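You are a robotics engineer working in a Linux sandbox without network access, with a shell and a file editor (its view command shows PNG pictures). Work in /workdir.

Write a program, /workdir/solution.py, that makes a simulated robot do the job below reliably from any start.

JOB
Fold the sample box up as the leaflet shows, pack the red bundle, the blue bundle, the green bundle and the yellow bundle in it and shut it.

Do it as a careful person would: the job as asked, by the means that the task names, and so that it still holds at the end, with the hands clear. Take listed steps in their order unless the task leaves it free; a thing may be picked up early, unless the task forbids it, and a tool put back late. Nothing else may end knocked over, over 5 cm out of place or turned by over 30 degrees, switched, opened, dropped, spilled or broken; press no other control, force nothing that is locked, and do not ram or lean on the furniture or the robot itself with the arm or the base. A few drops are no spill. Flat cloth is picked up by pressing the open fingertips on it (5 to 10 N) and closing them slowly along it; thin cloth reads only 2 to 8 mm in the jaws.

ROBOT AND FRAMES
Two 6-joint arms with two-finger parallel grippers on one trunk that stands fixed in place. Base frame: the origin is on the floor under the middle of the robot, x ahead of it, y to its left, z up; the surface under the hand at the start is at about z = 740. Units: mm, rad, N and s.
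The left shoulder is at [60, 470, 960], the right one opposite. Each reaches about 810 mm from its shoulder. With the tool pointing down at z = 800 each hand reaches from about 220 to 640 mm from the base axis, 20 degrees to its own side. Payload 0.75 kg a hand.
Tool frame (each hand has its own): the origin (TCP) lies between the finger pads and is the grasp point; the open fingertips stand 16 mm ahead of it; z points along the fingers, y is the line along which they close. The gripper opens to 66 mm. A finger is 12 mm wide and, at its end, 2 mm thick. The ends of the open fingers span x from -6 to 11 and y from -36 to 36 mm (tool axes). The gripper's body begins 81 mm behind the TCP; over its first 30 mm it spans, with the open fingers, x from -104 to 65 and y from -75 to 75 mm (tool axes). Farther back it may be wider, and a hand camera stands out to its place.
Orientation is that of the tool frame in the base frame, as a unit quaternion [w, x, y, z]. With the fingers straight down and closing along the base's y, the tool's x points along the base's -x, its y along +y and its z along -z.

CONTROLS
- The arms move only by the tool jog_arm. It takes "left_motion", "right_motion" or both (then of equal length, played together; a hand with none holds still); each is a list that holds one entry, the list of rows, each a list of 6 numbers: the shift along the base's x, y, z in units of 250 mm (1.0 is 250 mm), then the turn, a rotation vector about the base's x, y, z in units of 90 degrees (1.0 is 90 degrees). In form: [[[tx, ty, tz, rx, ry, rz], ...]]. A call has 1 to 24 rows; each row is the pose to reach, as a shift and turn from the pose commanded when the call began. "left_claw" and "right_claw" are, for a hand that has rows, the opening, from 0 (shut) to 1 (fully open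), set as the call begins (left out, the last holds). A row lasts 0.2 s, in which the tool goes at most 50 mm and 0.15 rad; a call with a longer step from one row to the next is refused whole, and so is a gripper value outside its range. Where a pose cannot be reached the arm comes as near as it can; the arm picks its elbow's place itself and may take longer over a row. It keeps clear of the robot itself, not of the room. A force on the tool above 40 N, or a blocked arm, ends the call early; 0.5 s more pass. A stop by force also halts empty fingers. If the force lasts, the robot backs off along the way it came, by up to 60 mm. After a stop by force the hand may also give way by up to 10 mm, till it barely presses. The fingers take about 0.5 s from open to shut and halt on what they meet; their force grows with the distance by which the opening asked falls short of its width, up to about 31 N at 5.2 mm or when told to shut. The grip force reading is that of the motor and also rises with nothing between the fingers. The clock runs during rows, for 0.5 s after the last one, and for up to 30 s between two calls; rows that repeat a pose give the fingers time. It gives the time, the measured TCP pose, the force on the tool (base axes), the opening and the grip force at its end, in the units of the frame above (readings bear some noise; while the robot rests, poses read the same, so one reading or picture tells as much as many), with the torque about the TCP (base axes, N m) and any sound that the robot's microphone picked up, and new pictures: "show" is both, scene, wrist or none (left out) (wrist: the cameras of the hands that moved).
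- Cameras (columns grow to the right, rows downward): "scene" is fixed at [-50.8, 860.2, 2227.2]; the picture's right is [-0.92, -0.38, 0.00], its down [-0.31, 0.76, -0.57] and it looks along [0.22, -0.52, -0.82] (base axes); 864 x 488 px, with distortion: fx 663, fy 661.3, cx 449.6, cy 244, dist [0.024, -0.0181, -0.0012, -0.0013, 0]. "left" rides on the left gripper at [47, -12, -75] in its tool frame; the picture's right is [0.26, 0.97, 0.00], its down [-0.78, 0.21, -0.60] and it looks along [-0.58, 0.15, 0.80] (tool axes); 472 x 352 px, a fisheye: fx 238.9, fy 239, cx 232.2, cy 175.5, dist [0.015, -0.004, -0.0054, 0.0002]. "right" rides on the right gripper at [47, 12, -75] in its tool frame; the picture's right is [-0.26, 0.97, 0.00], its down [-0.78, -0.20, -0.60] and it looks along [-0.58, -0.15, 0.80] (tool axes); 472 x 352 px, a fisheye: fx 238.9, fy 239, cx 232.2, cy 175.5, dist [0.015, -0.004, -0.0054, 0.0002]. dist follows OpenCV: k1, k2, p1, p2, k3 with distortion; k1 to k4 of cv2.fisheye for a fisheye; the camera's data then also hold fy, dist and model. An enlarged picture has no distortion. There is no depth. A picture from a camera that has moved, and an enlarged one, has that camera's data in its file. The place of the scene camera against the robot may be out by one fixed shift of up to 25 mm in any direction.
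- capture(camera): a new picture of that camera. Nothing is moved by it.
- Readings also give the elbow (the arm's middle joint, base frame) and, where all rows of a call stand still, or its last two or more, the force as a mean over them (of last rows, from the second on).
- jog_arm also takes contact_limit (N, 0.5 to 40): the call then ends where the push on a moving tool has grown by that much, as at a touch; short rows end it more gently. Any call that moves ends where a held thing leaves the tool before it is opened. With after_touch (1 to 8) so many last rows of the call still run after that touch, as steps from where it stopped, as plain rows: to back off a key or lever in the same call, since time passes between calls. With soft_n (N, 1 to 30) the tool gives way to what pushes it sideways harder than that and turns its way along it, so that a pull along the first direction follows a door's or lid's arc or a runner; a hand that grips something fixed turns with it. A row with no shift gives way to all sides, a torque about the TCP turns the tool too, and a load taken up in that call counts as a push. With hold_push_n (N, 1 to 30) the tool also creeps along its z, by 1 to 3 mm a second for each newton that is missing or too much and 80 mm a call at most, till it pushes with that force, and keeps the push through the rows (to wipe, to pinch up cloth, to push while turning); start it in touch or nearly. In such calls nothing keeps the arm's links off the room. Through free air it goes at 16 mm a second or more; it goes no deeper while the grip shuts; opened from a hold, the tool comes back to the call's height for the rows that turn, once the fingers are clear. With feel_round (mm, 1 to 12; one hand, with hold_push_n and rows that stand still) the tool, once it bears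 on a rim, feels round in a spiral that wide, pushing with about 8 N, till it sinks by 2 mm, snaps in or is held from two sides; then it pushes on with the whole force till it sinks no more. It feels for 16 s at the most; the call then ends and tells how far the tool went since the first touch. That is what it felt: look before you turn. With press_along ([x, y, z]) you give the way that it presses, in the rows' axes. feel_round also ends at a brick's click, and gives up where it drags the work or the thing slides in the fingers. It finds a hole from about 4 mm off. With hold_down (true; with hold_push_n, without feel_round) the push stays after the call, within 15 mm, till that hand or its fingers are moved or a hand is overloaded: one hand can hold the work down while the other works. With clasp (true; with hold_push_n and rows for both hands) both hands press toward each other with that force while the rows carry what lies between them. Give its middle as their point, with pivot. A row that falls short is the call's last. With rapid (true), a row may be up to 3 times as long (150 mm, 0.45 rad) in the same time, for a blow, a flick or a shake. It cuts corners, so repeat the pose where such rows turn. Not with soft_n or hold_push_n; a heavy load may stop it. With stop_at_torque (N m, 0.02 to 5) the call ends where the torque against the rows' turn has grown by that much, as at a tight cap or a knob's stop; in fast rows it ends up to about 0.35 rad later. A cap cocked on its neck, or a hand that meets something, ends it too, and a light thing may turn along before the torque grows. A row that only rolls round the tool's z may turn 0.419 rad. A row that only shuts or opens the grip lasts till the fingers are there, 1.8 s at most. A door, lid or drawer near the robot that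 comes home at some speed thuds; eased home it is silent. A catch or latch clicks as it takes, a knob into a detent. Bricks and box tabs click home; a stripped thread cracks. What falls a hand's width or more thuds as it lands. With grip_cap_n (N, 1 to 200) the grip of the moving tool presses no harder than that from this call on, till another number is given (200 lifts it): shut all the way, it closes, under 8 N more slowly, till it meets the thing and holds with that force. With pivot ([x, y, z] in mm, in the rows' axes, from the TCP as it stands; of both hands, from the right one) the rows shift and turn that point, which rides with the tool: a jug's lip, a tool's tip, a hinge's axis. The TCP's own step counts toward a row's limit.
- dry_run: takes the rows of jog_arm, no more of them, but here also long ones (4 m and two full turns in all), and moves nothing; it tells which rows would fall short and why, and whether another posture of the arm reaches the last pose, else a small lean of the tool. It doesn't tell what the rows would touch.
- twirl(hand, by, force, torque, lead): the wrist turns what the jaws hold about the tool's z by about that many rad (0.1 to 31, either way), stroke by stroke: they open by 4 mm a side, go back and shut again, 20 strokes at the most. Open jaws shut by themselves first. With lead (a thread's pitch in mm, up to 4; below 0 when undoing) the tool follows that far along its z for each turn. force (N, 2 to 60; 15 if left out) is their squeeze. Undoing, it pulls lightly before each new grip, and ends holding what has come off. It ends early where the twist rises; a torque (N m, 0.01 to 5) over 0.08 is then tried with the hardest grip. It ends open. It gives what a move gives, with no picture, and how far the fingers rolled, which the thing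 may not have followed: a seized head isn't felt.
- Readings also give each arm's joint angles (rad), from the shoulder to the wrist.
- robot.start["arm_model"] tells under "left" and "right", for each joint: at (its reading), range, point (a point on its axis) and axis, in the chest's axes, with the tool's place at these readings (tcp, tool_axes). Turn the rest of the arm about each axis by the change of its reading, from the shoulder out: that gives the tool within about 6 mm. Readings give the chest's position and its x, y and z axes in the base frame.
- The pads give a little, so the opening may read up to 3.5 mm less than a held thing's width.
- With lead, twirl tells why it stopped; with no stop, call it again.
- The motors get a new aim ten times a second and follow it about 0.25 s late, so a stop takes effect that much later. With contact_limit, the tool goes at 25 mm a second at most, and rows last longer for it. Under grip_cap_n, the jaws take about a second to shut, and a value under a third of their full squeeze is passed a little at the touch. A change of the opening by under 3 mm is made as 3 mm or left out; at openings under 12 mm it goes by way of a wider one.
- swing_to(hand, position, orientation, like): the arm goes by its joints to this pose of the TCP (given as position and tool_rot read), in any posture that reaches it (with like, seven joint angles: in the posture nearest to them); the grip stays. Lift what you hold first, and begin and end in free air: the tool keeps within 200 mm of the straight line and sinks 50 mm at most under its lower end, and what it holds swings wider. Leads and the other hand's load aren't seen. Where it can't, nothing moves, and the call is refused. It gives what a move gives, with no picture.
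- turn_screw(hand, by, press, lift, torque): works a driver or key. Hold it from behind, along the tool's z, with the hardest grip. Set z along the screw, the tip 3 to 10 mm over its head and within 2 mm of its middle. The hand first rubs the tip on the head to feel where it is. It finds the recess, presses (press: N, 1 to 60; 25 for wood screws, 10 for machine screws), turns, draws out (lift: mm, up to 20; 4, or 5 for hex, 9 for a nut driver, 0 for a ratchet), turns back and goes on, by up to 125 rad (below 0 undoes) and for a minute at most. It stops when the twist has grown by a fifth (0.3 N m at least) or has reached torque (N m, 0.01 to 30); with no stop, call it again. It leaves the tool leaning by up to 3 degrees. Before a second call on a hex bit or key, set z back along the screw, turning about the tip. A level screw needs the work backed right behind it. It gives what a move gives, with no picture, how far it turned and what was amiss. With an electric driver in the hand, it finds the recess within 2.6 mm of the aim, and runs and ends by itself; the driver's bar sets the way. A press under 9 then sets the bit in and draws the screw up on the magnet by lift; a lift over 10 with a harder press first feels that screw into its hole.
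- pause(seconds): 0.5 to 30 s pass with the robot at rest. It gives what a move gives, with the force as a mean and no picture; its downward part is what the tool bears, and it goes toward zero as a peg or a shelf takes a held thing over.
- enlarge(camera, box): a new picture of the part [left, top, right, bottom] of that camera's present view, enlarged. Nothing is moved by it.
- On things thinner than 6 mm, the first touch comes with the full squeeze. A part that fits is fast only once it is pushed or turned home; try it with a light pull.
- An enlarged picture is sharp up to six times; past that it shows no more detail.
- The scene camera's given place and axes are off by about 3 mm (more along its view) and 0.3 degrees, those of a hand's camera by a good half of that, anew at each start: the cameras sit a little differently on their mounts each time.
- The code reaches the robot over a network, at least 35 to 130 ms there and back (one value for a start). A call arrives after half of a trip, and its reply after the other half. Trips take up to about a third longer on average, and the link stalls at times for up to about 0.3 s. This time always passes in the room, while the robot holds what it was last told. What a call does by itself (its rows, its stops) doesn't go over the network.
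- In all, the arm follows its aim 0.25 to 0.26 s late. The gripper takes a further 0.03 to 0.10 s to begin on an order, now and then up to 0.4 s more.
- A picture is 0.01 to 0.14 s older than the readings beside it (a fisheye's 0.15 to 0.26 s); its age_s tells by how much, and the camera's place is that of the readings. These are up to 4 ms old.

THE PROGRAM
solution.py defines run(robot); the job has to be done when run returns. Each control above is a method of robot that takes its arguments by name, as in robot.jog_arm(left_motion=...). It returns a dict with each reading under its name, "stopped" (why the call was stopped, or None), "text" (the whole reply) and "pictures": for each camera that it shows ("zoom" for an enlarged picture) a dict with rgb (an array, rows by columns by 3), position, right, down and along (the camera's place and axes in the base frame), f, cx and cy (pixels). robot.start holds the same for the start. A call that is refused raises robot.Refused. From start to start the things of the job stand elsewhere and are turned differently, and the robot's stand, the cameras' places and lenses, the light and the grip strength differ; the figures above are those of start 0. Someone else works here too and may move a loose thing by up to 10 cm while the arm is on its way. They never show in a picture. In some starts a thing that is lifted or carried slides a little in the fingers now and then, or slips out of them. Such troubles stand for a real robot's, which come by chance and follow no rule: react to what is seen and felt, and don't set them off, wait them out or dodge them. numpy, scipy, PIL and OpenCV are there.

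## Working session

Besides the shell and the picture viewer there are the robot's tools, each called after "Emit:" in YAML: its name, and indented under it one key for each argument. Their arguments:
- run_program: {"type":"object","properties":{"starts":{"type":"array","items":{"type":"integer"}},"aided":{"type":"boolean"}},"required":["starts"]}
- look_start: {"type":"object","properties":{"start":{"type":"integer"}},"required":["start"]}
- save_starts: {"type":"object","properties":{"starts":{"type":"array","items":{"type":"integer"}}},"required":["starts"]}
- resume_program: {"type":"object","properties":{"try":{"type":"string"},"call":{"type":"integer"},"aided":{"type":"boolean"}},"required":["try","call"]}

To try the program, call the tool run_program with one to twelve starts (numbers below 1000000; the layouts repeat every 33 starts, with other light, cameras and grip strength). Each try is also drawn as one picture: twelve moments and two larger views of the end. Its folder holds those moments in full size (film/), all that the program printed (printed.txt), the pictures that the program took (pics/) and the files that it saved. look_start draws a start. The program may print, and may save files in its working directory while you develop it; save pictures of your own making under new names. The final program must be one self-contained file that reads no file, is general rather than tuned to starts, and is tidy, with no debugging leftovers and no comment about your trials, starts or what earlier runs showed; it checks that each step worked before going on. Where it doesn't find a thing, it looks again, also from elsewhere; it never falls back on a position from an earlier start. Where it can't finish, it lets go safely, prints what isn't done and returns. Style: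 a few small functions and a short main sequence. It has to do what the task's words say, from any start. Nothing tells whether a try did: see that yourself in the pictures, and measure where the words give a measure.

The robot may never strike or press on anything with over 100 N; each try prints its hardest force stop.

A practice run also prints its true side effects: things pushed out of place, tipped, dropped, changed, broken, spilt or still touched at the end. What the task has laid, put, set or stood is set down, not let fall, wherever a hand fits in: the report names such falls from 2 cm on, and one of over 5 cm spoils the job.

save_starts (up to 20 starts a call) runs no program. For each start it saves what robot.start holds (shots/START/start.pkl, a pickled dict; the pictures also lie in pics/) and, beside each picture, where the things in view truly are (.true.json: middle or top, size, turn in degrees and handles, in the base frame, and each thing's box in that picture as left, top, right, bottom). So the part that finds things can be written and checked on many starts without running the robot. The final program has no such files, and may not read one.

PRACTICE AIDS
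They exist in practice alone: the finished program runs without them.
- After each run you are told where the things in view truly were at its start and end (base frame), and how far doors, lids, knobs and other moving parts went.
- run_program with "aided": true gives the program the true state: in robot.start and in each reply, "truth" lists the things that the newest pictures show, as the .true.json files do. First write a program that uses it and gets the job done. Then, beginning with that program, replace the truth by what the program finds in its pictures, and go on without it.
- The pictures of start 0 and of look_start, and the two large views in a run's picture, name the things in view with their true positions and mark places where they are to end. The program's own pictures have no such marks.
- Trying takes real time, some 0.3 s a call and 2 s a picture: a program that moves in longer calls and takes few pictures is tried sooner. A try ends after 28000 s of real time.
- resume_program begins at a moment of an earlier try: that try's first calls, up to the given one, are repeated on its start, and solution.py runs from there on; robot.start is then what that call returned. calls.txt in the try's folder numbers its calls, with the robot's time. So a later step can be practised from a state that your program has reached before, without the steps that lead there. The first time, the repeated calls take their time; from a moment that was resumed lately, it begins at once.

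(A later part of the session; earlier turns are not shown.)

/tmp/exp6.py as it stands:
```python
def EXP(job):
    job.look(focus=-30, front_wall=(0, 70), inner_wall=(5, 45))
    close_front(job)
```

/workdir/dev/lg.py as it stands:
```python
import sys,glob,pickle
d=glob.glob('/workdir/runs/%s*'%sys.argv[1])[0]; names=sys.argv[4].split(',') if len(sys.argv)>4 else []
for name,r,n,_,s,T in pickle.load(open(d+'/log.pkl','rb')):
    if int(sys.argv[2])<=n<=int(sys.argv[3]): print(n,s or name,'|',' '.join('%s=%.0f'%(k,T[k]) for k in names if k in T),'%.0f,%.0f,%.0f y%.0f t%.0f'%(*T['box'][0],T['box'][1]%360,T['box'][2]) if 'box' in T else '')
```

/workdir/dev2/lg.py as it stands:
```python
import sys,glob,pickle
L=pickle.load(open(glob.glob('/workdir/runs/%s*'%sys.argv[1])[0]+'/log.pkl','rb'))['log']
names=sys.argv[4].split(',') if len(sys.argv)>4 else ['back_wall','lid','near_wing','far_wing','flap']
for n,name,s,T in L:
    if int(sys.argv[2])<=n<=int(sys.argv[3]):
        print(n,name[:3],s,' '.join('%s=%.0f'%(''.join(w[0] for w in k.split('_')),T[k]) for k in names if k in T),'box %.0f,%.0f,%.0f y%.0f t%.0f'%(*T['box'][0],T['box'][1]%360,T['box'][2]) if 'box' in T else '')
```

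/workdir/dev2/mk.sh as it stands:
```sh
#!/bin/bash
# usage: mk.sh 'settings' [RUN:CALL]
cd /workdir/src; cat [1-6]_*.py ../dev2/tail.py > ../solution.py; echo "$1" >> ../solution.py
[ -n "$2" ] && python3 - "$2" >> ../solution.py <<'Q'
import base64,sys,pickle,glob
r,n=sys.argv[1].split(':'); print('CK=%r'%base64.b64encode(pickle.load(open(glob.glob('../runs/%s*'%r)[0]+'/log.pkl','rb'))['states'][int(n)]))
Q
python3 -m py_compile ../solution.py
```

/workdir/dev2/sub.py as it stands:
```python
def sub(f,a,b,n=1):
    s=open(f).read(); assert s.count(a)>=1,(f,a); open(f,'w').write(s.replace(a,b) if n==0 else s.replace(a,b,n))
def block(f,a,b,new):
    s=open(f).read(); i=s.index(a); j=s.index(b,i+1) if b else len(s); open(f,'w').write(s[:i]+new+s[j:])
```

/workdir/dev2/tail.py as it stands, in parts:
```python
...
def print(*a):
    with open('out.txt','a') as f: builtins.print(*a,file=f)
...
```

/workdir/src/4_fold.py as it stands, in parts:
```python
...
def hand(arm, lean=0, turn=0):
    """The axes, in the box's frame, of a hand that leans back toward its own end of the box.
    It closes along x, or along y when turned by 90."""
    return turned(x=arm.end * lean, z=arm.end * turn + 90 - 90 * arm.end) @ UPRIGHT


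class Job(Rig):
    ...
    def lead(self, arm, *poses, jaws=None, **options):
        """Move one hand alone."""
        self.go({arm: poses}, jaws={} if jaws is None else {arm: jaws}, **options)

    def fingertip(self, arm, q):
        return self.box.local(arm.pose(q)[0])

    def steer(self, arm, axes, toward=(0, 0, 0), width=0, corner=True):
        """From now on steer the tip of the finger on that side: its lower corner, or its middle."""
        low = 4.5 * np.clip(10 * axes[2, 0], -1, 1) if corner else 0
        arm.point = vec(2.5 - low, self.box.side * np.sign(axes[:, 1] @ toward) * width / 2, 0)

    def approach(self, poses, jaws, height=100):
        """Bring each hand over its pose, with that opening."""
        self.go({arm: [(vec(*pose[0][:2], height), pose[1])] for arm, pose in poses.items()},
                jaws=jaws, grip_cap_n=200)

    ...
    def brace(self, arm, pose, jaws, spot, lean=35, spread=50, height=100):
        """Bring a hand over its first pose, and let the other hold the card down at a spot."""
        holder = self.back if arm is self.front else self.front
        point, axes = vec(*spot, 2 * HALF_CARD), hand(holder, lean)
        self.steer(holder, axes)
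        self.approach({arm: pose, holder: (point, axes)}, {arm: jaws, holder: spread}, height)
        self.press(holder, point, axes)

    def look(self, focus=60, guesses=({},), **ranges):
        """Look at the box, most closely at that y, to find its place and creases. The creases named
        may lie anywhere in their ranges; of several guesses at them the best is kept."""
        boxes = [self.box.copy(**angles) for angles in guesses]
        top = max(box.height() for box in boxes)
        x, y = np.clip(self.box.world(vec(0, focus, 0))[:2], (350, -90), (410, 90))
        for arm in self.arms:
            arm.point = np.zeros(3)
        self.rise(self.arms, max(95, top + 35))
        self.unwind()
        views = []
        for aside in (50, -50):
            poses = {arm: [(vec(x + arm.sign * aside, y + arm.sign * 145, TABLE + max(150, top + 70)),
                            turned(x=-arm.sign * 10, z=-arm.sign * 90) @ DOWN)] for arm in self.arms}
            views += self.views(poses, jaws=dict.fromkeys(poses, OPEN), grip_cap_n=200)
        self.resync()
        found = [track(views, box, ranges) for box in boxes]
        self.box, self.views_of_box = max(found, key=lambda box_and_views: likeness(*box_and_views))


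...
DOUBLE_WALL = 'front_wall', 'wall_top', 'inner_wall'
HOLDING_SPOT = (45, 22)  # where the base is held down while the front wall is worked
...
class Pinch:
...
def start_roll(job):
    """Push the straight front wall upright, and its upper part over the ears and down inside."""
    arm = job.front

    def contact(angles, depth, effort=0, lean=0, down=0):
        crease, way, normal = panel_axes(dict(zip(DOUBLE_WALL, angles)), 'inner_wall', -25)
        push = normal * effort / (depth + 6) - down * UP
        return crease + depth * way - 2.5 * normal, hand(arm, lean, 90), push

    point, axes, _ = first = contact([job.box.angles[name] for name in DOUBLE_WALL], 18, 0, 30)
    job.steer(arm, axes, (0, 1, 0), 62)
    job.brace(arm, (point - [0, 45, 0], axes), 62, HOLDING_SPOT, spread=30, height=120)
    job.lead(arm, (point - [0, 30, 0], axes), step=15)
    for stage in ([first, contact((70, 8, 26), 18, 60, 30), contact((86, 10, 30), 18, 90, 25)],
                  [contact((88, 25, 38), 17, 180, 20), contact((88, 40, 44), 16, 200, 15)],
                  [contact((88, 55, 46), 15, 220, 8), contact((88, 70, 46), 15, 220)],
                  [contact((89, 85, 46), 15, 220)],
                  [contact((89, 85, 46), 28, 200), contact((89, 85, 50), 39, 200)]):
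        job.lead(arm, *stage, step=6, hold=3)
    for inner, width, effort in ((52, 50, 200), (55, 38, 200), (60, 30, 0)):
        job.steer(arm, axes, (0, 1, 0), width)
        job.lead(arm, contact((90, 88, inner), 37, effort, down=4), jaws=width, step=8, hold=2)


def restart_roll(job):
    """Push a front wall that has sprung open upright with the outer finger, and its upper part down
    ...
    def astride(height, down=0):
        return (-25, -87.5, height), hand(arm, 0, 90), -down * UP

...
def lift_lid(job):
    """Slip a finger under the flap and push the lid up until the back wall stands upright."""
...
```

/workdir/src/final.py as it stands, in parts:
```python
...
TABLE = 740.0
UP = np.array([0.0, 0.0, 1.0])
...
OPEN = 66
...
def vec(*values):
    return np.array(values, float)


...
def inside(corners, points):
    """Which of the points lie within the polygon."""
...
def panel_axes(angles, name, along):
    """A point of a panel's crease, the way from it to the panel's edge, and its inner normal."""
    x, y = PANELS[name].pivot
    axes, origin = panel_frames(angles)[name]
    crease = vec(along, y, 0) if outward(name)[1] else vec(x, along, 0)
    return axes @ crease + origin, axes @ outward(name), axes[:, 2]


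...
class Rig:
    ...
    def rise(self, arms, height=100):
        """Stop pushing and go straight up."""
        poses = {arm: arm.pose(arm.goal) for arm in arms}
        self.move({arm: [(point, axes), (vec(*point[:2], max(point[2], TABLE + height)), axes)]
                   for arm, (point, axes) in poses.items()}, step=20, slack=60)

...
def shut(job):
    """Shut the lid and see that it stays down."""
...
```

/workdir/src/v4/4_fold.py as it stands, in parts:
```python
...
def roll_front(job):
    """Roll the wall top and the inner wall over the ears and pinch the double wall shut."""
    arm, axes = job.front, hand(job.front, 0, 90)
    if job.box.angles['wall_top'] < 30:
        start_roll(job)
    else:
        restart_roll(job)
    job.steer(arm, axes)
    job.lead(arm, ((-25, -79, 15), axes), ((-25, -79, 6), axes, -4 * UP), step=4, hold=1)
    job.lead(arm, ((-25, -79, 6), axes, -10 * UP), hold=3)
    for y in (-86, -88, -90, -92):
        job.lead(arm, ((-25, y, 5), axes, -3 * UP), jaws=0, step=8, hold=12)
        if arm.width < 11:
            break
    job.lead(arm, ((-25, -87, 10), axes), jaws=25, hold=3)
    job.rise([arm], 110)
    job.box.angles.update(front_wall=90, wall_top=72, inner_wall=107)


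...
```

Emit:
resume_program:
  try: "090_start1066"
  call: 279
  aided: true

```text
start 1066: the program ran to its end; ended at 835 s after 96 calls; force stops 0; side effects: none; picture: runs/091_start1066/film.png
truly, at the start (base frame, mm): sample box middle [443.0, 116.0, 741.0], turned -179.0 degrees; bundle middle [328.0, 359.0, 752.0], turned 4.0 degrees; sample box inside top [443.0, 114.0, 743.0], turned -179.0 degrees; bundle middle [439.0, 422.0, 752.0], turned 55.0 degrees; bundle middle [312.0, -268.0, 752.0], turned -19.0 degrees; bundle middle [539.0, -316.0, 752.0], turned 130.0 degrees; sample box right lid wing middle [338.0, -117.0, 741.0], turned to 0.0 degrees (shut 90.0, open 0.0); sample box right back ear middle [325.0, -3.0, 741.0], turned to 0.0 degrees (shut 90.0, open 0.0); sample box lid middle [449.0, -111.0, 741.0], turned to 0.0 degrees (shut 90.0, open 0.0); sample box back wall middle [446.0, 0.0, 741.0], turned to -0.0 degrees (shut 90.0, open 0.0); sample box lid flap middle [452.0, -218.0, 741.0], turned to 0.0 degrees (shut 90.0, open 0.0); sample box right front ear middle [320.0, 231.0, 741.0], turned to -0.0 degrees (shut 90.0, open 0.0); sample box front wall middle [441.0, 232.0, 741.0], turned to -0.0 degrees (shut 90.0, open 0.0); sample box wall top middle [440.0, 260.0, 741.0], turned to -0.0 degrees (shut 90.0, open 0.0); sample box inner wall middle [439.0, 288.0, 741.0], turned to 0.0 degrees (shut 90.0, open 0.0); sample box right side middle [322.0, 113.0, 741.0], turned to 0.0 degrees (shut 90.0, open 0.0)
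truly, at the end (base frame, mm): sample box middle [411.0, 52.0, 742.0], turned 179.0 degrees; bundle middle [328.0, 359.0, 752.0], turned 4.0 degrees; sample box inside top [411.0, 50.0, 743.0], turned 179.0 degrees; bundle middle [439.0, 422.0, 752.0], turned 55.0 degrees; bundle middle [277.0, -410.0, 752.0], turned 2.0 degrees; bundle middle [539.0, -399.0, 752.0], turned -179.0 degrees; sample box left back ear middle [478.0, -37.0, 765.0], turned to 91.4 degrees (shut 90.0, open 0.0); sample box wall top middle [414.0, 174.0, 784.0], turned to 33.4 degrees (shut 90.0, open 0.0); sample box inner wall middle [413.0, 150.0, 792.0], turned to 83.3 degrees (shut 90.0, open 0.0); sample box right front ear middle [346.0, 142.0, 766.0], turned to 87.9 degrees (shut 90.0, open 0.0); sample box front wall middle [413.0, 158.0, 761.0], turned to 52.3 degrees (shut 90.0, open 0.0); sample box back wall middle [409.0, -64.0, 741.0], turned to -0.0 degrees (shut 90.0, open 0.0); sample box left side middle [507.0, 50.0, 766.0], turned to 91.4 degrees (shut 90.0, open 0.0); sample box right back ear middle [340.0, -34.0, 766.0], turned to 93.1 degrees (shut 90.0, open 0.0); sample box left lid wing middle [516.0, -181.0, 748.0], turned to 18.8 degrees (shut 90.0, open 0.0); sample box lid middle [406.0, -175.0, 741.0], turned to 0.0 degrees (shut 90.0, open 0.0)
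truly, parts that move: sample box right lid wing turns from 90 (shut) to 0 (open) degrees: 0 at the start, 0 to 16 on the way, 16 at the end; sample box right back ear turns from 90 (shut) to 0 (open) degrees: 0 at the start, 0 to 93.2 on the way, 93.1 at the end; sample box lid turns from 90 (shut) to 0 (open) degrees: 0 at the start, 0 to 0 on the way, 0 at the end; sample box back wall turns from 90 (shut) to 0 (open) degrees: -0 at the start, -0 to 1.1 on the way, -0 at the end; sample box lid flap turns from 90 (shut) to 0 (open) degrees: 0 at the start, 0 to 0 on the way, 0 at the end; sample box right front ear turns from 90 (shut) to 0 (open) degrees: -0 at the start, -0 to 90.1 on the way, 87.9 at the end; sample box front wall turns from 90 (shut) to 0 (open) degrees: -0 at the start, -0 to 90.7 on the way, 52.3 at the end; sample box wall top turns from 90 (shut) to 0 (open) degrees: -0 at the start, -0 to 59.7 on the way, 33.4 at the end
FAILED could not fold the front wall
```

Emit:
resume_program:
  try: "085_start1066"
  call: 251
  aided: true

```text
start 1066: the program ran to its end; ended at 662 s after 49 calls; force stops 0; side effects: none; picture: runs/092_start1066/film.png
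truly, at the start (base frame, mm): sample box middle [443.0, 116.0, 741.0], turned -179.0 degrees; bundle middle [328.0, 359.0, 752.0], turned 4.0 degrees; sample box inside top [443.0, 114.0, 743.0], turned -179.0 degrees; bundle middle [439.0, 422.0, 752.0], turned 55.0 degrees; bundle middle [312.0, -268.0, 752.0], turned -19.0 degrees; bundle middle [539.0, -316.0, 752.0], turned 130.0 degrees; sample box right lid wing middle [338.0, -117.0, 741.0], turned to 0.0 degrees (shut 90.0, open 0.0); sample box right back ear middle [325.0, -3.0, 741.0], turned to 0.0 degrees (shut 90.0, open 0.0); sample box lid middle [449.0, -111.0, 741.0], turned to 0.0 degrees (shut 90.0, open 0.0); sample box back wall middle [446.0, 0.0, 741.0], turned to -0.0 degrees (shut 90.0, open 0.0); sample box lid flap middle [452.0, -218.0, 741.0], turned to 0.0 degrees (shut 90.0, open 0.0); sample box right front ear middle [320.0, 231.0, 741.0], turned to -0.0 degrees (shut 90.0, open 0.0); sample box front wall middle [441.0, 232.0, 741.0], turned to -0.0 degrees (shut 90.0, open 0.0); sample box wall top middle [440.0, 260.0, 741.0], turned to -0.0 degrees (shut 90.0, open 0.0); sample box inner wall middle [439.0, 288.0, 741.0], turned to 0.0 degrees (shut 90.0, open 0.0); sample box right side middle [322.0, 113.0, 741.0], turned to 0.0 degrees (shut 90.0, open 0.0)
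truly, at the end (base frame, mm): sample box middle [401.0, 48.0, 742.0], turned -179.0 degrees; bundle middle [328.0, 359.0, 752.0], turned 4.0 degrees; sample box inside top [401.0, 46.0, 743.0], turned -179.0 degrees; bundle middle [439.0, 422.0, 752.0], turned 55.0 degrees; bundle middle [277.0, -409.0, 752.0], turned 1.0 degrees; bundle middle [539.0, -360.0, 752.0], turned -179.0 degrees; sample box left back ear middle [471.0, -39.0, 766.0], turned to 89.0 degrees (shut 90.0, open 0.0); sample box wall top middle [399.0, 137.0, 791.0], turned to 89.2 degrees (shut 90.0, open 0.0); sample box front wall middle [399.0, 140.0, 766.0], turned to 89.4 degrees (shut 90.0, open 0.0); sample box back wall middle [403.0, -68.0, 742.0], turned to -0.0 degrees (shut 90.0, open 0.0); sample box inner wall middle [399.0, 133.0, 767.0], turned to 90.0 degrees (shut 90.0, open 0.0); sample box right back ear middle [333.0, -40.0, 766.0], turned to 92.6 degrees (shut 90.0, open 0.0); sample box left side middle [497.0, 50.0, 766.0], turned to 90.0 degrees (shut 90.0, open 0.0); sample box left lid wing middle [515.0, -180.0, 748.0], turned to 18.6 degrees (shut 90.0, open 0.0); sample box lid middle [405.0, -179.0, 741.0], turned to 0.0 degrees (shut 90.0, open 0.0); sample box right side middle [304.0, 47.0, 766.0], turned to 90.0 degrees (shut 90.0, open 0.0)
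truly, parts that move: sample box right lid wing turns from 90 (shut) to 0 (open) degrees: 0 at the start, 0 to 42.7 on the way, 16 at the end; sample box right back ear turns from 90 (shut) to 0 (open) degrees: 0 at the start, -64.3 to 162.4 on the way, 92.6 at the end; sample box lid turns from 90 (shut) to 0 (open) degrees: 0 at the start, 0 to 0 on the way, 0 at the end; sample box back wall turns from 90 (shut) to 0 (open) degrees: -0 at the start, -0 to 0.1 on the way, -0 at the end; sample box lid flap turns from 90 (shut) to 0 (open) degrees: 0 at the start, 0 to 40.5 on the way, 19.6 at the end; sample box right front ear turns from 90 (shut) to 0 (open) degrees: -0 at the start, -64.3 to 150.9 on the way, 89.6 at the end; sample box front wall turns from 90 (shut) to 0 (open) degrees: -0 at the start, -0.1 to 90.5 on the way, 89.4 at the end; sample box wall top turns from 90 (shut) to 0 (open) degrees: -0 at the start, -0.3 to 97.4 on the way, 89.2 at the end
```

```bash
cd /workdir; for r in 091 092; do cat runs/${r}_start1066/out.txt; python3 dev2/lg.py $r 271 296 front_wall,wall_top,inner_wall; done
```

```text
   look 256 403,50,179.4 d(-5.1,3.8,-0.6) inner_wall=23/30
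   look 259 402,50,179.5 d(-5.7,4.3,-0.5) front_wall=43/43 inner_wall=29/30
   look 284 400,56,181.2 d(-5.1,5.1,0.2) front_wall=54/52 wall_top=56/26 inner_wall=36/83
   look 304 401,56,180.7 d(-6.1,5.4,-0.3) front_wall=53/52 wall_top=56/33 inner_wall=36/83
   look 324 403,56,179.7 d(-6.0,5.5,-0.3) front_wall=53/52 wall_top=56/34 inner_wall=36/83
   look 344 405,57,178.6 d(-5.8,4.9,-0.4) front_wall=54/52 wall_top=56/33 inner_wall=36/83
FAILED could not fold the front wall
271 jog l -22,-66,14 e 3,-3,-7 F 10,-7,3 w30   fw=90 wt=8 iw=138 box 406,50,741 y181 t0
272 jog l -23,-81,12 e 2,-1,-5 F -6,5,2 w31   fw=90 wt=8 iw=138 box 406,50,741 y181 t0
273 jog l -23,-82,11 e 2,-2,-6 F -6,6,-0 w27   fw=90 wt=8 iw=141 box 406,50,741 y181 t0
274 jog l -22,-84,7 e 3,-1,-6 F -4,4,5 w22   fw=91 wt=22 iw=136 box 406,50,741 y181 t0
275 jog l -22,-87,4 e 3,-1,-5 F 1,3,12 w16   fw=91 wt=38 iw=130 box 406,50,741 y181 t0
276 jog l -22,-87,4 e 3,1,-2 F -5,5,17 w16   fw=91 wt=39 iw=129 box 406,50,741 y181 t0
277 jog l -22,-88,4 e 3,2,-2 F -10,11,1 w15   fw=91 wt=43 iw=127 box 406,50,741 y181 t0
278 jog l -22,-88,4 e 3,4,-2 F -7,9,0 w14   fw=91 wt=44 iw=127 box 406,50,741 y181 t0
279 jog l -21,-92,7 e 4,-5,-5 F 11,-10,-3 w9   fw=91 wt=54 iw=124 box 406,51,743 y181 t1
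280 jog l -23,-84,12 e 2,3,-0 F 1,-1,0 w25   fw=89 wt=38 iw=120 box 406,50,741 y181 t0
281 jog l -24,-88,106 e 1,-1,-4 F 1,-1,-6 w25   fw=52 wt=26 iw=83 box 405,51,741 y181 t0
282 jog l -26,-88,118 e 1,-1,-4 F -0,-1,-7 w25  r 48,15,120 e 3,-1,-2 F -1,-0,-7 w30   fw=52 wt=26 iw=83 box 405,51,742 y181 t0
283 jog l -46,-175,154 e 3,0,-3 F -8,6,-3 w66  r 48,115,156 e -0,-1,-1 F 1,0,-5 w66   fw=52 wt=26 iw=83 box 405,51,742 y181 t0
284 jog l 51,-176,156 e -0,-1,-1 F -10,6,-0 w66  r -52,115,155 e -1,0,-2 F 13,13,-3 w66   fw=52 wt=26 iw=83 box 405,51,742 y181 t0
285 jog l -24,-146,118 e 1,-1,-2 F -2,1,4 w66  r 44,23,115 e -1,1,-5 F -9,-10,-3 w30   fw=52 wt=26 iw=83 box 405,51,742 y181 t0
286 jog r 44,22,15 e -1,0,-0 F 4,5,4 w30   fw=52 wt=26 iw=83 box 405,51,742 y181 t0
287 jog r 45,21,2 e -0,-1,-1 F 1,4,25 w30   fw=52 wt=26 iw=83 box 405,51,741 y181 t0
288 jog l -23,-120,25 e 2,0,-2 F 8,-4,5 w66   fw=52 wt=26 iw=83 box 405,51,741 y181 t0
289 jog l -21,-91,41 e 4,3,1 F 11,-12,4 w66   fw=90 wt=26 iw=83 box 406,51,741 y181 t0
290 jog l -23,-90,41 e 2,4,1 F -3,0,6 w52   fw=90 wt=26 iw=83 box 407,50,741 y181 t0
291 jog l -22,-91,40 e 3,3,0 F -3,-0,4 w38   fw=89 wt=26 iw=83 box 407,50,741 y181 t0
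292 jog l -22,-91,37 e 3,4,-3 F 8,-12,2 w38   fw=88 wt=28 iw=95 box 407,50,741 y181 t0
293 jog l -19,-92,20 e 6,2,-8 F 1,-1,4 w34   fw=87 wt=33 iw=114 box 407,50,741 y181 t0
294 jog l -18,-92,13 e 7,2,-7 F -2,4,3 w29   fw=89 wt=34 iw=120 box 406,50,741 y181 t0
295 jog l -19,-76,12 e 6,4,-5 F -5,8,1 w29   fw=88 wt=34 iw=119 box 406,50,741 y181 t0
296 jog l -20,-85,11 e 5,-5,-6 F -0,-0,3 w9   fw=91 wt=54 iw=124 box 407,51,741 y181 t0
   look 256 399,49,180.3 d(-4.3,3.6,-0.7)
   look 259 398,49,180.3 d(-4.9,4.3,-0.7) front_wall=48/48 inner_wall=22/18
   SOUND 276 ['heard: click, click']
   look 282 397,52,180.9 d(-5.7,4.5,-0.1) front_wall=89/90 wall_top=72/80 inner_wall=107/99
   look 300 395,53,180.7 d(-5.9,5.0,-0.3) near_back_ear=89/93 far_back_ear=86/89
271 jog l -24,-65,16 e 1,-2,-4 F 2,-2,4 w30   fw=88 wt=96 iw=53 box 402,47,741 y181 t0
272 jog l -23,-80,13 e 2,-0,-4 F -6,7,1 w30   fw=89 wt=96 iw=56 box 402,47,741 y181 t0
273 jog l -24,-83,14 e 1,-3,-3 F -6,5,3 w22   fw=89 wt=92 iw=69 box 402,47,741 y181 t0
274 jog l -23,-86,13 e 2,-3,-0 F -2,3,15 w17   fw=89 wt=77 iw=92 box 402,47,741 y181 t0
275 jog l -23,-87,13 e 2,-1,4 F 2,-1,25 w12   fw=90 wt=69 iw=106 box 402,47,741 y181 t0
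276 jog l -24,-88,12 e 1,-0,6 F 1,1,27 w8   fw=90 wt=80 iw=100 box 402,47,741 y181 t0
277 jog l -23,-89,11 e 2,-2,-1 F -1,-1,-6 w8   fw=90 wt=80 iw=100 box 402,47,741 y181 t0
278 jog l -24,-88,12 e 1,-1,0 F 3,-2,-4 w26   fw=90 wt=80 iw=99 box 402,47,741 y181 t0
279 jog l -25,-89,107 e -0,-2,-3 F 0,-0,-6 w26   fw=90 wt=80 iw=99 box 402,47,741 y181 t0
280 jog l -28,-89,119 e -1,-2,-3 F 1,-1,-6 w26  r 47,15,120 e 2,-1,-2 F -1,-0,-6 w30   fw=90 wt=80 iw=99 box 403,47,741 y181 t0
281 jog l -48,-175,153 e 3,0,-4 F -8,5,-3 w66  r 52,115,156 e 1,0,-1 F -0,-2,-5 w66   fw=90 wt=80 iw=99 box 403,47,741 y181 t0
282 jog l 48,-175,157 e -1,-0,0 F -10,5,-1 w66  r -50,116,156 e -0,1,-1 F 11,12,-1 w66   fw=90 wt=80 iw=99 box 403,47,741 y181 t0
283 jog l -24,-89,99 e 1,-2,-1 F 10,-10,1 w34   fw=90 wt=80 iw=99 box 403,47,741 y181 t0
284 jog l -26,-89,25 e -1,-1,-1 F -0,1,3 w34   fw=90 wt=80 iw=99 box 403,47,741 y181 t0
285 jog l -25,-89,23 e -0,-2,-3 F -2,1,3 w9   fw=90 wt=81 iw=99 box 403,49,741 y181 t0
286 jog l -25,-89,23 e 0,-1,-1 F -2,1,15 w9   fw=90 wt=81 iw=99 box 403,49,741 y181 t0
287 jog l -23,-90,13 e 2,-2,-7 F -5,5,14 w9   fw=90 wt=82 iw=98 box 402,50,742 y181 t0
288 jog l -20,-91,3 e 5,-3,-11 F -4,4,21 w9   fw=90 wt=83 iw=98 box 401,51,741 y181 t0
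289 jog l -21,-91,4 e 4,-3,-6 F 0,-0,1 w9   fw=90 wt=83 iw=98 box 401,51,741 y181 t0
290 jog l -21,-90,4 e 4,-2,-6 F -3,2,0 w25   fw=90 wt=83 iw=96 box 401,48,741 y181 t0
291 jog l -23,-88,77 e 2,-1,-3 F -0,-1,-5 w25   fw=90 wt=83 iw=96 box 401,48,742 y181 t0
292 jog l -1,-88,78 e -1,-1,-2 F -9,9,-4 w60   fw=90 wt=83 iw=96 box 401,48,742 y181 t0
293 jog l -0,-89,59 e -0,-2,-1 F -2,1,4 w60   fw=90 wt=83 iw=96 box 401,48,742 y181 t0
294 jog l 1,-89,53 e 1,-1,1 F -0,-0,16 w60   fw=90 wt=85 iw=94 box 401,48,741 y181 t0
295 jog l 1,-89,52 e 1,-1,-0 F 4,-5,22 w60   fw=90 wt=89 iw=90 box 401,48,741 y181 t0
296 jog l 1,-89,52 e 1,-1,-0 F -0,-1,27 w60   fw=90 wt=89 iw=90 box 401,48,742 y181 t0
```

```bash
cd /workdir; python3 - <<'E'
import sys; sys.path.insert(0,'dev2')
from sub import *
p='src/4_fold.py'
block(p,'def roll_front(job):','def lift_lid(job):','''def astride(arm, height, down=0, y=-87.5):
    """The pose of a hand that has the front wall between its fingers."""
    return (-25, y, height), hand(arm, 0, 90), -down * UP


def stroke_front(job, squeeze):
    """Stroke the shut double wall downward, so that its tabs go into their slots."""
    arm = job.front
    job.lead(arm, astride(arm, 26), step=8)
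    job.lead(arm, astride(arm, 26), jaws=0, grip_cap_n=squeeze, hold=6)
    for height, down in ((24, 8), (20, 14), (14, squeeze + 8), (10, 0)):
        job.lead(arm, astride(arm, height, down), step=4, hold=1)
    job.lead(arm, astride(arm, 10), jaws=25, hold=3)


def roll_front(job):
    """Roll the wall top and the inner wall over the ears and pinch the double wall shut.
    The inner wall's edge does not slip on the pad, so the hand sinks with it."""
    arm = job.front
    if job.box.angles['wall_top'] < 30:
        start_roll(job)
    else:
        restart_roll(job)
    job.steer(arm, hand(arm, 0, 90))
    job.lead(arm, astride(arm, 18, y=-80), step=4)
    job.lead(arm, astride(arm, 18, y=-80), jaws=0, hold=3)
    for y, down in ((-83, 5), (-86, 9), (-88, 12), (-88, 0), (-91, 0)):
        height = max(job.fingertip(arm, arm.q)[2] - 3, 7)
        job.lead(arm, astride(arm, height, down, y), step=2, hold=6)
        if arm.width < 11:
            job.lead(arm, astride(arm, height + 3), hold=8)
            job.lead(arm, astride(arm, height + 3), jaws=15, hold=2)
            stroke_front(job, 14)
            break
    else:
        job.lead(arm, astride(arm, 12), jaws=OPEN, hold=3)
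    job.rise([arm], 110)
    job.box.angles.update(front_wall=90, wall_top=72, inner_wall=107)


def lock_front(job, squeeze):
    """Stroke the double wall until its tabs click into their slots, then press its top flat."""
    arm = job.front

    def on_top(height, down=0):
        return (0, -87.5, height), hand(arm), -down * UP

    job.steer(arm, hand(arm, 0, 90))
    job.approach({arm: astride(arm, 26)}, {arm: 34})
    stroke_front(job, squeeze)
    job.rise([arm], 80)
    job.approach({arm: on_top(60)}, {arm: 60}, 80)
    job.lead(arm, on_top(60), step=15)
    for down in (5, 12, 17, 0):
        job.lead(arm, on_top(52, down), step=8, hold=3)
    job.box.angles.update(front_wall=90, wall_top=90, inner_wall=90)


''')
E
cd dev2; ./mk.sh "$(cat /tmp/exp6.py)" 085:251
```

```text
(no output)
```

Emit:
resume_program:
  try: "091_start1066"
  call: 279
  aided: true

```text
start 1066: the program ran to its end; ended at 871 s after 118 calls; force stops 0; side effects: none; picture: runs/093_start1066/film.png
truly, at the start (base frame, mm): sample box middle [443.0, 116.0, 741.0], turned -179.0 degrees; bundle middle [328.0, 359.0, 752.0], turned 4.0 degrees; sample box inside top [443.0, 114.0, 743.0], turned -179.0 degrees; bundle middle [439.0, 422.0, 752.0], turned 55.0 degrees; bundle middle [312.0, -268.0, 752.0], turned -19.0 degrees; bundle middle [539.0, -316.0, 752.0], turned 130.0 degrees; sample box right lid wing middle [338.0, -117.0, 741.0], turned to 0.0 degrees (shut 90.0, open 0.0); sample box right back ear middle [325.0, -3.0, 741.0], turned to 0.0 degrees (shut 90.0, open 0.0); sample box lid middle [449.0, -111.0, 741.0], turned to 0.0 degrees (shut 90.0, open 0.0); sample box back wall middle [446.0, 0.0, 741.0], turned to -0.0 degrees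 (shut 90.0, open 0.0); sample box lid flap middle [452.0, -218.0, 741.0], turned to 0.0 degrees (shut 90.0, open 0.0); sample box right front ear middle [320.0, 231.0, 741.0], turned to -0.0 degrees (shut 90.0, open 0.0); sample box front wall middle [441.0, 232.0, 741.0], turned to -0.0 degrees (shut 90.0, open 0.0); sample box wall top middle [440.0, 260.0, 741.0], turned to -0.0 degrees (shut 90.0, open 0.0); sample box inner wall middle [439.0, 288.0, 741.0], turned to 0.0 degrees (shut 90.0, open 0.0); sample box right side middle [322.0, 113.0, 741.0], turned to 0.0 degrees (shut 90.0, open 0.0)
truly, at the end (base frame, mm): sample box middle [411.0, 51.0, 742.0], turned 179.0 degrees; bundle middle [328.0, 359.0, 752.0], turned 4.0 degrees; sample box inside top [411.0, 49.0, 743.0], turned 179.0 degrees; bundle middle [439.0, 422.0, 752.0], turned 55.0 degrees; bundle middle [277.0, -410.0, 752.0], turned 2.0 degrees; bundle middle [539.0, -399.0, 752.0], turned -179.0 degrees; sample box wall top middle [413.0, 173.0, 784.0], turned to 34.1 degrees (shut 90.0, open 0.0); sample box left back ear middle [478.0, -38.0, 765.0], turned to 91.4 degrees (shut 90.0, open 0.0); sample box inner wall middle [412.0, 149.0, 791.0], turned to 83.2 degrees (shut 90.0, open 0.0); sample box right front ear middle [345.0, 141.0, 766.0], turned to 88.0 degrees (shut 90.0, open 0.0); sample box front wall middle [412.0, 158.0, 761.0], turned to 52.3 degrees (shut 90.0, open 0.0); sample box back wall middle [409.0, -65.0, 741.0], turned to -0.0 degrees (shut 90.0, open 0.0); sample box left side middle [506.0, 50.0, 766.0], turned to 91.8 degrees (shut 90.0, open 0.0); sample box right back ear middle [341.0, -35.0, 766.0], turned to 93.1 degrees (shut 90.0, open 0.0); sample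 box left lid wing middle [517.0, -181.0, 748.0], turned to 18.8 degrees (shut 90.0, open 0.0); sample box left front ear middle [479.0, 139.0, 765.0], turned to 88.6 degrees (shut 90.0, open 0.0)
truly, parts that move: sample box right lid wing turns from 90 (shut) to 0 (open) degrees: 0 at the start, 0 to 15.9 on the way, 15.9 at the end; sample box right back ear turns from 90 (shut) to 0 (open) degrees: 0 at the start, 0 to 93.2 on the way, 93.1 at the end; sample box lid turns from 90 (shut) to 0 (open) degrees: 0 at the start, 0 to 0 on the way, -0 at the end; sample box back wall turns from 90 (shut) to 0 (open) degrees: -0 at the start, -0 to 0.1 on the way, -0 at the end; sample box lid flap turns from 90 (shut) to 0 (open) degrees: 0 at the start, 0 to 0 on the way, 0 at the end; sample box right front ear turns from 90 (shut) to 0 (open) degrees: -0 at the start, -0 to 90.1 on the way, 88 at the end; sample box front wall turns from 90 (shut) to 0 (open) degrees: -0 at the start, -0 to 90.6 on the way, 52.3 at the end; sample box wall top turns from 90 (shut) to 0 (open) degrees: -0 at the start, -0 to 60.2 on the way, 34.1 at the end
FAILED could not fold the front wall
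```

```bash
cd /workdir; for r in 093; do cat runs/${r}_start1066/out.txt; python3 dev2/lg.py $r 271 292 front_wall,wall_top,inner_wall; done
```

```text
   look 256 403,50,179.4 d(-5.1,3.8,-0.6) inner_wall=23/30
   look 259 402,50,179.5 d(-5.6,4.5,-0.5) front_wall=44/43 inner_wall=29/30
   look 288 401,55,180.7 d(-5.8,5.2,-0.3) front_wall=53/52 wall_top=56/33 inner_wall=36/83
   look 314 402,56,180.3 d(-5.8,5.0,0.3) front_wall=53/52 wall_top=56/34 inner_wall=36/83
   look 340 404,56,179.6 d(-5.3,5.0,-0.4) front_wall=53/52 wall_top=56/34 inner_wall=36/83
   look 366 405,56,178.9 d(-6.0,5.3,-0.1) front_wall=53/52 wall_top=56/34 inner_wall=36/83
FAILED could not fold the front wall
271 jog l -21,-65,14 e 4,-2,-6 F 8,-7,3 w30   fw=90 wt=8 iw=138 box 406,49,741 y181 t0
272 jog l -22,-81,13 e 3,-1,-5 F -6,7,2 w30   fw=90 wt=8 iw=138 box 406,49,741 y181 t0
273 jog l -21,-81,13 e 4,-1,-5 F -2,4,2 w26   fw=90 wt=9 iw=141 box 406,49,741 y181 t0
274 jog l -21,-86,6 e 4,-3,-3 F -0,1,10 w17   fw=91 wt=36 iw=131 box 406,49,741 y181 t0
275 jog l -21,-89,4 e 4,-3,-3 F -0,2,16 w10   fw=91 wt=54 iw=123 box 406,49,741 y181 t0
276 jog l -21,-90,4 e 4,-3,-6 F -7,8,-8 w8   fw=91 wt=58 iw=121 box 406,49,741 y181 t0
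277 jog l -21,-89,5 e 4,-2,-5 F -7,9,-6 w15   fw=91 wt=49 iw=124 box 406,49,741 y181 t0
278 jog l -21,-88,20 e 4,-0,-6 F -5,6,-2 w15   fw=90 wt=44 iw=124 box 406,49,741 y181 t0
279 jog l -21,-90,21 e 4,-2,-5 F -2,3,-3 w11   fw=91 wt=51 iw=124 box 406,49,742 y181 t0
280 jog l -21,-90,20 e 4,-2,-4 F 3,-3,13 w10   fw=91 wt=55 iw=122 box 406,49,741 y181 t0
281 jog l -22,-90,13 e 3,-3,-7 F 2,0,17 w9   fw=91 wt=59 iw=121 box 406,49,741 y181 t0
282 jog l -21,-91,3 e 4,-3,-11 F -6,6,23 w9   fw=90 wt=60 iw=120 box 406,49,741 y181 t0
283 jog l -21,-90,4 e 4,-3,-6 F 4,-2,3 w9   fw=90 wt=60 iw=120 box 406,49,741 y181 t0
284 jog l -21,-91,4 e 4,-4,-6 F 1,0,2 w25   fw=90 wt=50 iw=119 box 406,50,741 y181 t0
285 jog l -26,-90,107 e -1,-3,-3 F 0,0,-6 w25   fw=52 wt=33 iw=83 box 406,50,741 y181 t0
286 jog l -28,-91,119 e -1,-3,-3 F 1,-1,-7 w25  r 48,16,118 e 3,-1,-4 F -1,0,-7 w30   fw=52 wt=33 iw=83 box 407,50,742 y181 t0
287 jog l -47,-175,154 e 2,1,-3 F -7,5,-2 w66  r 48,115,157 e -1,-0,-0 F -3,-3,-4 w66   fw=52 wt=33 iw=83 box 407,50,742 y181 t0
288 jog l 51,-176,156 e -0,-1,-1 F -9,6,-1 w66  r -51,114,157 e -0,-1,-0 F 13,12,-2 w66   fw=52 wt=33 iw=83 box 407,50,742 y181 t0
289 jog l -24,-145,118 e 1,-0,-2 F -2,1,4 w66  r 44,23,117 e -1,1,-3 F -8,-9,-1 w30   fw=52 wt=33 iw=83 box 407,50,742 y181 t0
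290 jog r 45,24,14 e -0,2,-1 F 7,7,6 w30   fw=52 wt=33 iw=83 box 407,50,742 y181 t0
291 jog r 45,21,2 e 0,-1,-1 F 1,4,23 w30   fw=52 wt=33 iw=83 box 407,50,741 y181 t0
292 jog l -25,-121,25 e 0,-1,-1 F 7,-5,3 w66   fw=52 wt=33 iw=83 box 407,50,741 y181 t0
```

```bash
cd /workdir; cp src/4_fold.py /tmp/4_fold_uniform.py; cp src/v4/4_fold.py src/4_fold.py; cd dev2; cat > /tmp/exp7.py <<'E'
def start_roll(job, near=9, drag=8):
    arm = job.front

    def contact(angles, depth, effort=0, lean=0, down=0, pull=0):
        crease, way, normal = panel_axes(dict(zip(DOUBLE_WALL, angles)), 'inner_wall', -25)
        push = normal * effort / (depth + 6) - down * UP + vec(0,pull,0)
        return crease + depth * way - 2.5 * normal, hand(arm, lean, 90), push

    point, axes, _ = first = contact([job.box.angles[name] for name in DOUBLE_WALL], 18-near, 0, 30)
    job.steer(arm, axes, (0, 1, 0), 62)
    job.brace(arm, (point - [0, 45, 0], axes), 62, HOLDING_SPOT, spread=30, height=120)
    job.lead(arm, (point - [0, 30, 0], axes), step=15)
    for stage in ([first, contact((70, 8, 26), 18-near, 60, 30), contact((86, 10, 30), 18-near, 90, 25)],
                  [contact((88, 25, 38), 17-near, 150, 20, pull=drag*.6)],[contact((88, 40, 44), 16-near, 160, 15, pull=drag)],
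                  [contact((88, 55, 46), 15-near, 170, 8, pull=drag)],[contact((88, 70, 46), 15-near, 180, pull=drag)],
                  [contact((89, 85, 46), 15-near, 180, pull=drag/2)],
                  [contact((89, 85, 46), 28, 200), contact((89, 85, 50), 39, 200)]):
        job.lead(arm, *stage, step=6, hold=3)
    for inner, width, effort in ((52, 50, 200), (55, 38, 200), (60, 30, 0)):
        job.steer(arm, axes, (0, 1, 0), width)
        job.lead(arm, contact((90, 88, inner), 37, effort, down=4), jaws=width, step=8, hold=2)
def EXP(job):
    job.look(focus=-30, front_wall=(0, 70), inner_wall=(5, 45))
    try: roll_front(job)
    except Failed as e: print('FAIL',e)
E
./mk.sh "$(cat /tmp/exp7.py)" 085:251
```

```text
(no output)
```

Emit:
resume_program:
  try: "091_start1066"
  call: 279
  aided: true

```text
start 1066: the program ran to its end; ended at 666 s after 27 calls; force stops 0; side effects: postbox is still touched; picture: runs/094_start1066/film.png
truly, at the start (base frame, mm): sample box middle [443.0, 116.0, 741.0], turned -179.0 degrees; bundle middle [328.0, 359.0, 752.0], turned 4.0 degrees; sample box inside top [443.0, 114.0, 743.0], turned -179.0 degrees; bundle middle [439.0, 422.0, 752.0], turned 55.0 degrees; bundle middle [312.0, -268.0, 752.0], turned -19.0 degrees; bundle middle [539.0, -316.0, 752.0], turned 130.0 degrees; sample box right lid wing middle [338.0, -117.0, 741.0], turned to 0.0 degrees (shut 90.0, open 0.0); sample box right back ear middle [325.0, -3.0, 741.0], turned to 0.0 degrees (shut 90.0, open 0.0); sample box lid middle [449.0, -111.0, 741.0], turned to 0.0 degrees (shut 90.0, open 0.0); sample box back wall middle [446.0, 0.0, 741.0], turned to -0.0 degrees (shut 90.0, open 0.0); sample box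 lid flap middle [452.0, -218.0, 741.0], turned to 0.0 degrees (shut 90.0, open 0.0); sample box right front ear middle [320.0, 231.0, 741.0], turned to -0.0 degrees (shut 90.0, open 0.0); sample box front wall middle [441.0, 232.0, 741.0], turned to -0.0 degrees (shut 90.0, open 0.0); sample box wall top middle [440.0, 260.0, 741.0], turned to -0.0 degrees (shut 90.0, open 0.0); sample box inner wall middle [439.0, 288.0, 741.0], turned to 0.0 degrees (shut 90.0, open 0.0); sample box right side middle [322.0, 113.0, 741.0], turned to 0.0 degrees (shut 90.0, open 0.0)
truly, at the end (base frame, mm): sample box middle [407.0, 48.0, 741.0], turned -180.0 degrees; bundle middle [328.0, 359.0, 752.0], turned 4.0 degrees; sample box inside top [407.0, 47.0, 743.0], turned -180.0 degrees; bundle middle [439.0, 422.0, 752.0], turned 55.0 degrees; bundle middle [277.0, -410.0, 752.0], turned 2.0 degrees; bundle middle [539.0, -399.0, 752.0], turned -179.0 degrees; sample box right side middle [310.0, 48.0, 766.0], turned to 89.4 degrees (shut 90.0, open 0.0); sample box right back ear middle [338.0, -39.0, 766.0], turned to 93.2 degrees (shut 90.0, open 0.0); sample box wall top middle [406.0, 137.0, 792.0], turned to 69.7 degrees (shut 90.0, open 0.0); sample box inner wall middle [406.0, 133.0, 769.0], turned to 108.4 degrees (shut 90.0, open 0.0); sample box front wall middle [406.0, 140.0, 766.0], turned to 89.8 degrees (shut 90.0, open 0.0); sample box back wall middle [408.0, -68.0, 741.0], turned to 0.0 degrees (shut 90.0, open 0.0); sample box left front ear middle [474.0, 137.0, 766.0], turned to 89.6 degrees (shut 90.0, open 0.0); sample box right front ear middle [339.0, 136.0, 766.0], turned to 89.6 degrees (shut 90.0, open 0.0); sample box left back ear middle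 [477.0, -38.0, 766.0], turned to 91.6 degrees (shut 90.0, open 0.0); sample box left side middle [504.0, 49.0, 766.0], turned to 89.4 degrees (shut 90.0, open 0.0)
truly, parts that move: sample box right lid wing turns from 90 (shut) to 0 (open) degrees: 0 at the start, 0 to 15.9 on the way, 15.9 at the end; sample box right back ear turns from 90 (shut) to 0 (open) degrees: 0 at the start, 0 to 93.2 on the way, 93.2 at the end; sample box lid turns from 90 (shut) to 0 (open) degrees: 0 at the start, 0 to 0 on the way, 0 at the end; sample box back wall turns from 90 (shut) to 0 (open) degrees: -0 at the start, -0 to -0 on the way, 0 at the end; sample box lid flap turns from 90 (shut) to 0 (open) degrees: 0 at the start, 0 to 0 on the way, 0 at the end; sample box right front ear turns from 90 (shut) to 0 (open) degrees: -0 at the start, -0 to 95.9 on the way, 89.6 at the end; sample box front wall turns from 90 (shut) to 0 (open) degrees: -0 at the start, -0 to 90.8 on the way, 89.8 at the end; sample box wall top turns from 90 (shut) to 0 (open) degrees: -0 at the start, -0 to 90.5 on the way, 69.7 at the end
```

```bash
cd /workdir; for r in 094; do cat runs/${r}_start1066/out.txt; python3 dev2/lg.py $r 263 292 front_wall,wall_top,inner_wall; done
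```

```text
   look 256 403,50,179.4 d(-5.1,3.8,-0.6) inner_wall=23/30
   look 259 402,51,179.5 d(-5.6,4.6,-0.5) front_wall=44/43 inner_wall=29/30
263 jog l -25,-168,49 e 0,-1,-0 F 5,-3,4 w62   fw=43 wt=1 iw=30 box 408,46,741 y180 t0
264 jog l -21,-86,65 e 4,5,-1 F 8,-9,6 w62   fw=90 wt=4 iw=34 box 408,46,741 y180 t0
265 jog l -21,-79,60 e 4,6,-3 F 5,-13,11 w61   fw=91 wt=22 iw=52 box 408,46,741 y180 t0
266 jog l -17,-70,54 e 8,12,-5 F 3,-7,9 w62   fw=91 wt=46 iw=52 box 408,46,741 y180 t0
267 jog l -15,-74,45 e 10,8,-11 F 4,-5,8 w62   fw=86 wt=74 iw=54 box 408,46,741 y180 t0
268 jog l -16,-74,43 e 9,6,-10 F 4,-2,8 w63   fw=86 wt=79 iw=56 box 408,46,741 y180 t0
269 jog l -16,-78,38 e 9,1,-11 F 6,4,8 w64   fw=88 wt=79 iw=73 box 408,46,741 y180 t0
270 jog l -26,-65,21 e -2,-9,-5 F 9,-6,5 w62   fw=88 wt=85 iw=66 box 408,46,741 y180 t0
271 jog l -25,-70,13 e -0,-11,-11 F 7,-5,6 w51   fw=89 wt=90 iw=71 box 408,46,741 y180 t0
272 jog l -24,-71,12 e 1,-11,-10 F 8,-7,5 w38   fw=89 wt=90 iw=72 box 407,48,741 y180 t0
273 jog l -23,-66,15 e 2,-3,-6 F 8,-7,3 w30   fw=88 wt=89 iw=64 box 407,49,741 y180 t0
274 jog l -23,-80,3 e 2,-1,-3 F -6,6,8 w30   fw=88 wt=89 iw=67 box 407,49,741 y180 t0
275 jog l -23,-81,3 e 2,-2,-3 F 1,1,16 w30   fw=88 wt=89 iw=67 box 407,49,741 y180 t0
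276 jog l -23,-90,3 e 2,-4,-2 F -6,4,1 w8   fw=90 wt=72 iw=108 box 407,49,741 y180 t0
277 jog l -23,-92,5 e 2,-5,-5 F -9,8,-6 w25   fw=90 wt=70 iw=108 box 407,48,741 y180 t0
278 jog l -26,-90,107 e -1,-3,-3 F 1,-0,-6 w25   fw=90 wt=70 iw=108 box 407,48,741 y180 t0
```

```bash
cd /workdir; python3 - <<'E'
import sys; sys.path.insert(0,'dev2')
from sub import *
p='src/4_fold.py'
sub(p,'''    """Push the straight front wall upright, and its upper part over the ears and down inside."""
    arm = job.front
''','''    """Push the straight front wall upright, and its upper part over the ears and down inside.
    The wall top has to give before the inner wall's crease, which is the weaker the more it is bent;
    so much the closer to that crease does the finger push, and so much the more does it drag inward."""
    arm, weakness = job.front, np.interp(job.box.angles['inner_wall'], (18, 28), (0, 1))
''')
sub(p,'''        push = normal * effort / (depth + 6) - down * UP
        return crease + depth * way - 2.5 * normal, hand(arm, lean, 90), push
''','''        care = weakness * (depth < 20)
        push = effort * (normal / (depth + 6) + vec(0, care / 26, 0)) - down * UP
        return crease + (depth - 9 * care) * way - 2.5 * normal, hand(arm, lean, 90), push
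''')
sub(p,"    job.lead(arm, ((-25, -87, 10), axes), jaws=25, hold=3)\n    job.rise([arm], 110)","    job.lead(arm, ((-25, -87, 10), axes), jaws=25 if arm.width < 15 else OPEN, hold=3)\n    job.rise([arm], 110)")
sub(p,'''    def look(self, focus=60, guesses=({},), **ranges):
        """Look at the box, most closely at that y, to find its place and creases. The creases named
        may lie anywhere in their ranges; of several guesses at them the best is kept."""
''','''    def look(self, focus=60, guesses=({},), spread=145, **ranges):
        """Look at the box, from that far to each side of a y, to find its place and creases. The creases
        named may lie anywhere in their ranges; of several guesses at them the best is kept."""
''')
sub(p,"y + arm.sign * 145, TABLE","y + arm.sign * spread, TABLE")
E
cd dev2; cat > /tmp/exp8.py <<'E'
def EXP(job):
    for spread in (145,205,235,265,295):
        job.box.angles.update(inner_wall=0, flap=0); print(spread)
        job.look(spread=spread, inner_wall=(0,40), flap=(0,40))
E
./mk.sh "$(cat /tmp/exp8.py)" 085:103
```

```text
(no output)
```

Emit:
resume_program:
  try: "089_start1066"
  call: 109
  aided: true

```text
start 1066: the program ran to its end; ended at 284 s after 20 calls; force stops 0; side effects: none; picture: runs/095_start1066/film.png
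truly, at the start (base frame, mm): sample box middle [443.0, 116.0, 741.0], turned -179.0 degrees; bundle middle [328.0, 359.0, 752.0], turned 4.0 degrees; sample box inside top [443.0, 114.0, 743.0], turned -179.0 degrees; bundle middle [439.0, 422.0, 752.0], turned 55.0 degrees; bundle middle [312.0, -268.0, 752.0], turned -19.0 degrees; bundle middle [539.0, -316.0, 752.0], turned 130.0 degrees; sample box right lid wing middle [338.0, -117.0, 741.0], turned to 0.0 degrees (shut 90.0, open 0.0); sample box right back ear middle [325.0, -3.0, 741.0], turned to 0.0 degrees (shut 90.0, open 0.0); sample box lid middle [449.0, -111.0, 741.0], turned to 0.0 degrees (shut 90.0, open 0.0); sample box back wall middle [446.0, 0.0, 741.0], turned to -0.0 degrees (shut 90.0, open 0.0); sample box lid flap middle [452.0, -218.0, 741.0], turned to 0.0 degrees (shut 90.0, open 0.0); sample box right front ear middle [320.0, 231.0, 741.0], turned to -0.0 degrees (shut 90.0, open 0.0); sample box front wall middle [441.0, 232.0, 741.0], turned to -0.0 degrees (shut 90.0, open 0.0); sample box wall top middle [440.0, 260.0, 741.0], turned to -0.0 degrees (shut 90.0, open 0.0); sample box inner wall middle [439.0, 288.0, 741.0], turned to 0.0 degrees (shut 90.0, open 0.0); sample box right side middle [322.0, 113.0, 741.0], turned to 0.0 degrees (shut 90.0, open 0.0)
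truly, at the end (base frame, mm): sample box middle [416.0, 49.0, 742.0], turned -179.0 degrees; bundle middle [328.0, 359.0, 752.0], turned 4.0 degrees; sample box inside top [416.0, 47.0, 743.0], turned -179.0 degrees; bundle middle [439.0, 422.0, 752.0], turned 55.0 degrees; bundle middle [277.0, -410.0, 752.0], turned 2.0 degrees; bundle middle [539.0, -399.0, 752.0], turned -179.0 degrees; sample box lid flap middle [419.0, -285.0, 742.0], turned to 1.7 degrees (shut 90.0, open 0.0); sample box inner wall middle [414.0, 219.0, 748.0], turned to 15.4 degrees (shut 90.0, open 0.0); sample box wall top middle [414.0, 193.0, 742.0], turned to -0.4 degrees (shut 90.0, open 0.0); sample box right front ear middle [295.0, 165.0, 750.0], turned to 0.0 degrees (shut 90.0, open 0.0); sample box front wall middle [414.0, 165.0, 742.0], turned to -0.1 degrees (shut 90.0, open 0.0); sample box left lid wing middle [528.0, -181.0, 748.0], turned to 18.8 degrees (shut 90.0, open 0.0); sample box lid middle [418.0, -179.0, 741.0], turned to 0.0 degrees (shut 90.0, open 0.0); sample box right lid wing middle [307.0, -183.0, 747.0], turned to 15.8 degrees (shut 90.0, open 0.0); sample box left front ear middle [535.0, 167.0, 748.0], turned to 0.0 degrees (shut 90.0, open 0.0); sample box right side middle [296.0, 47.0, 750.0], turned to 19.1 degrees (shut 90.0, open 0.0)
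truly, parts that move: sample box right lid wing turns from 90 (shut) to 0 (open) degrees: 0 at the start, 0 to 15.8 on the way, 15.8 at the end; sample box right back ear turns from 90 (shut) to 0 (open) degrees: 0 at the start, 0 to 0 on the way, 0 at the end; sample box lid turns from 90 (shut) to 0 (open) degrees: 0 at the start, 0 to 0 on the way, 0 at the end; sample box back wall turns from 90 (shut) to 0 (open) degrees: -0 at the start, -0 to -0 on the way, 0 at the end; sample box lid flap turns from 90 (shut) to 0 (open) degrees: 0 at the start, 0 to 1.7 on the way, 1.7 at the end; sample box right front ear turns from 90 (shut) to 0 (open) degrees: -0 at the start, -0 to -0 on the way, 0 at the end; sample box front wall turns from 90 (shut) to 0 (open) degrees: -0 at the start, -0.1 to -0 on the way, -0.1 at the end; sample box wall top turns from 90 (shut) to 0 (open) degrees: -0 at the start, -0.4 to -0 on the way, -0.4 at the end
```

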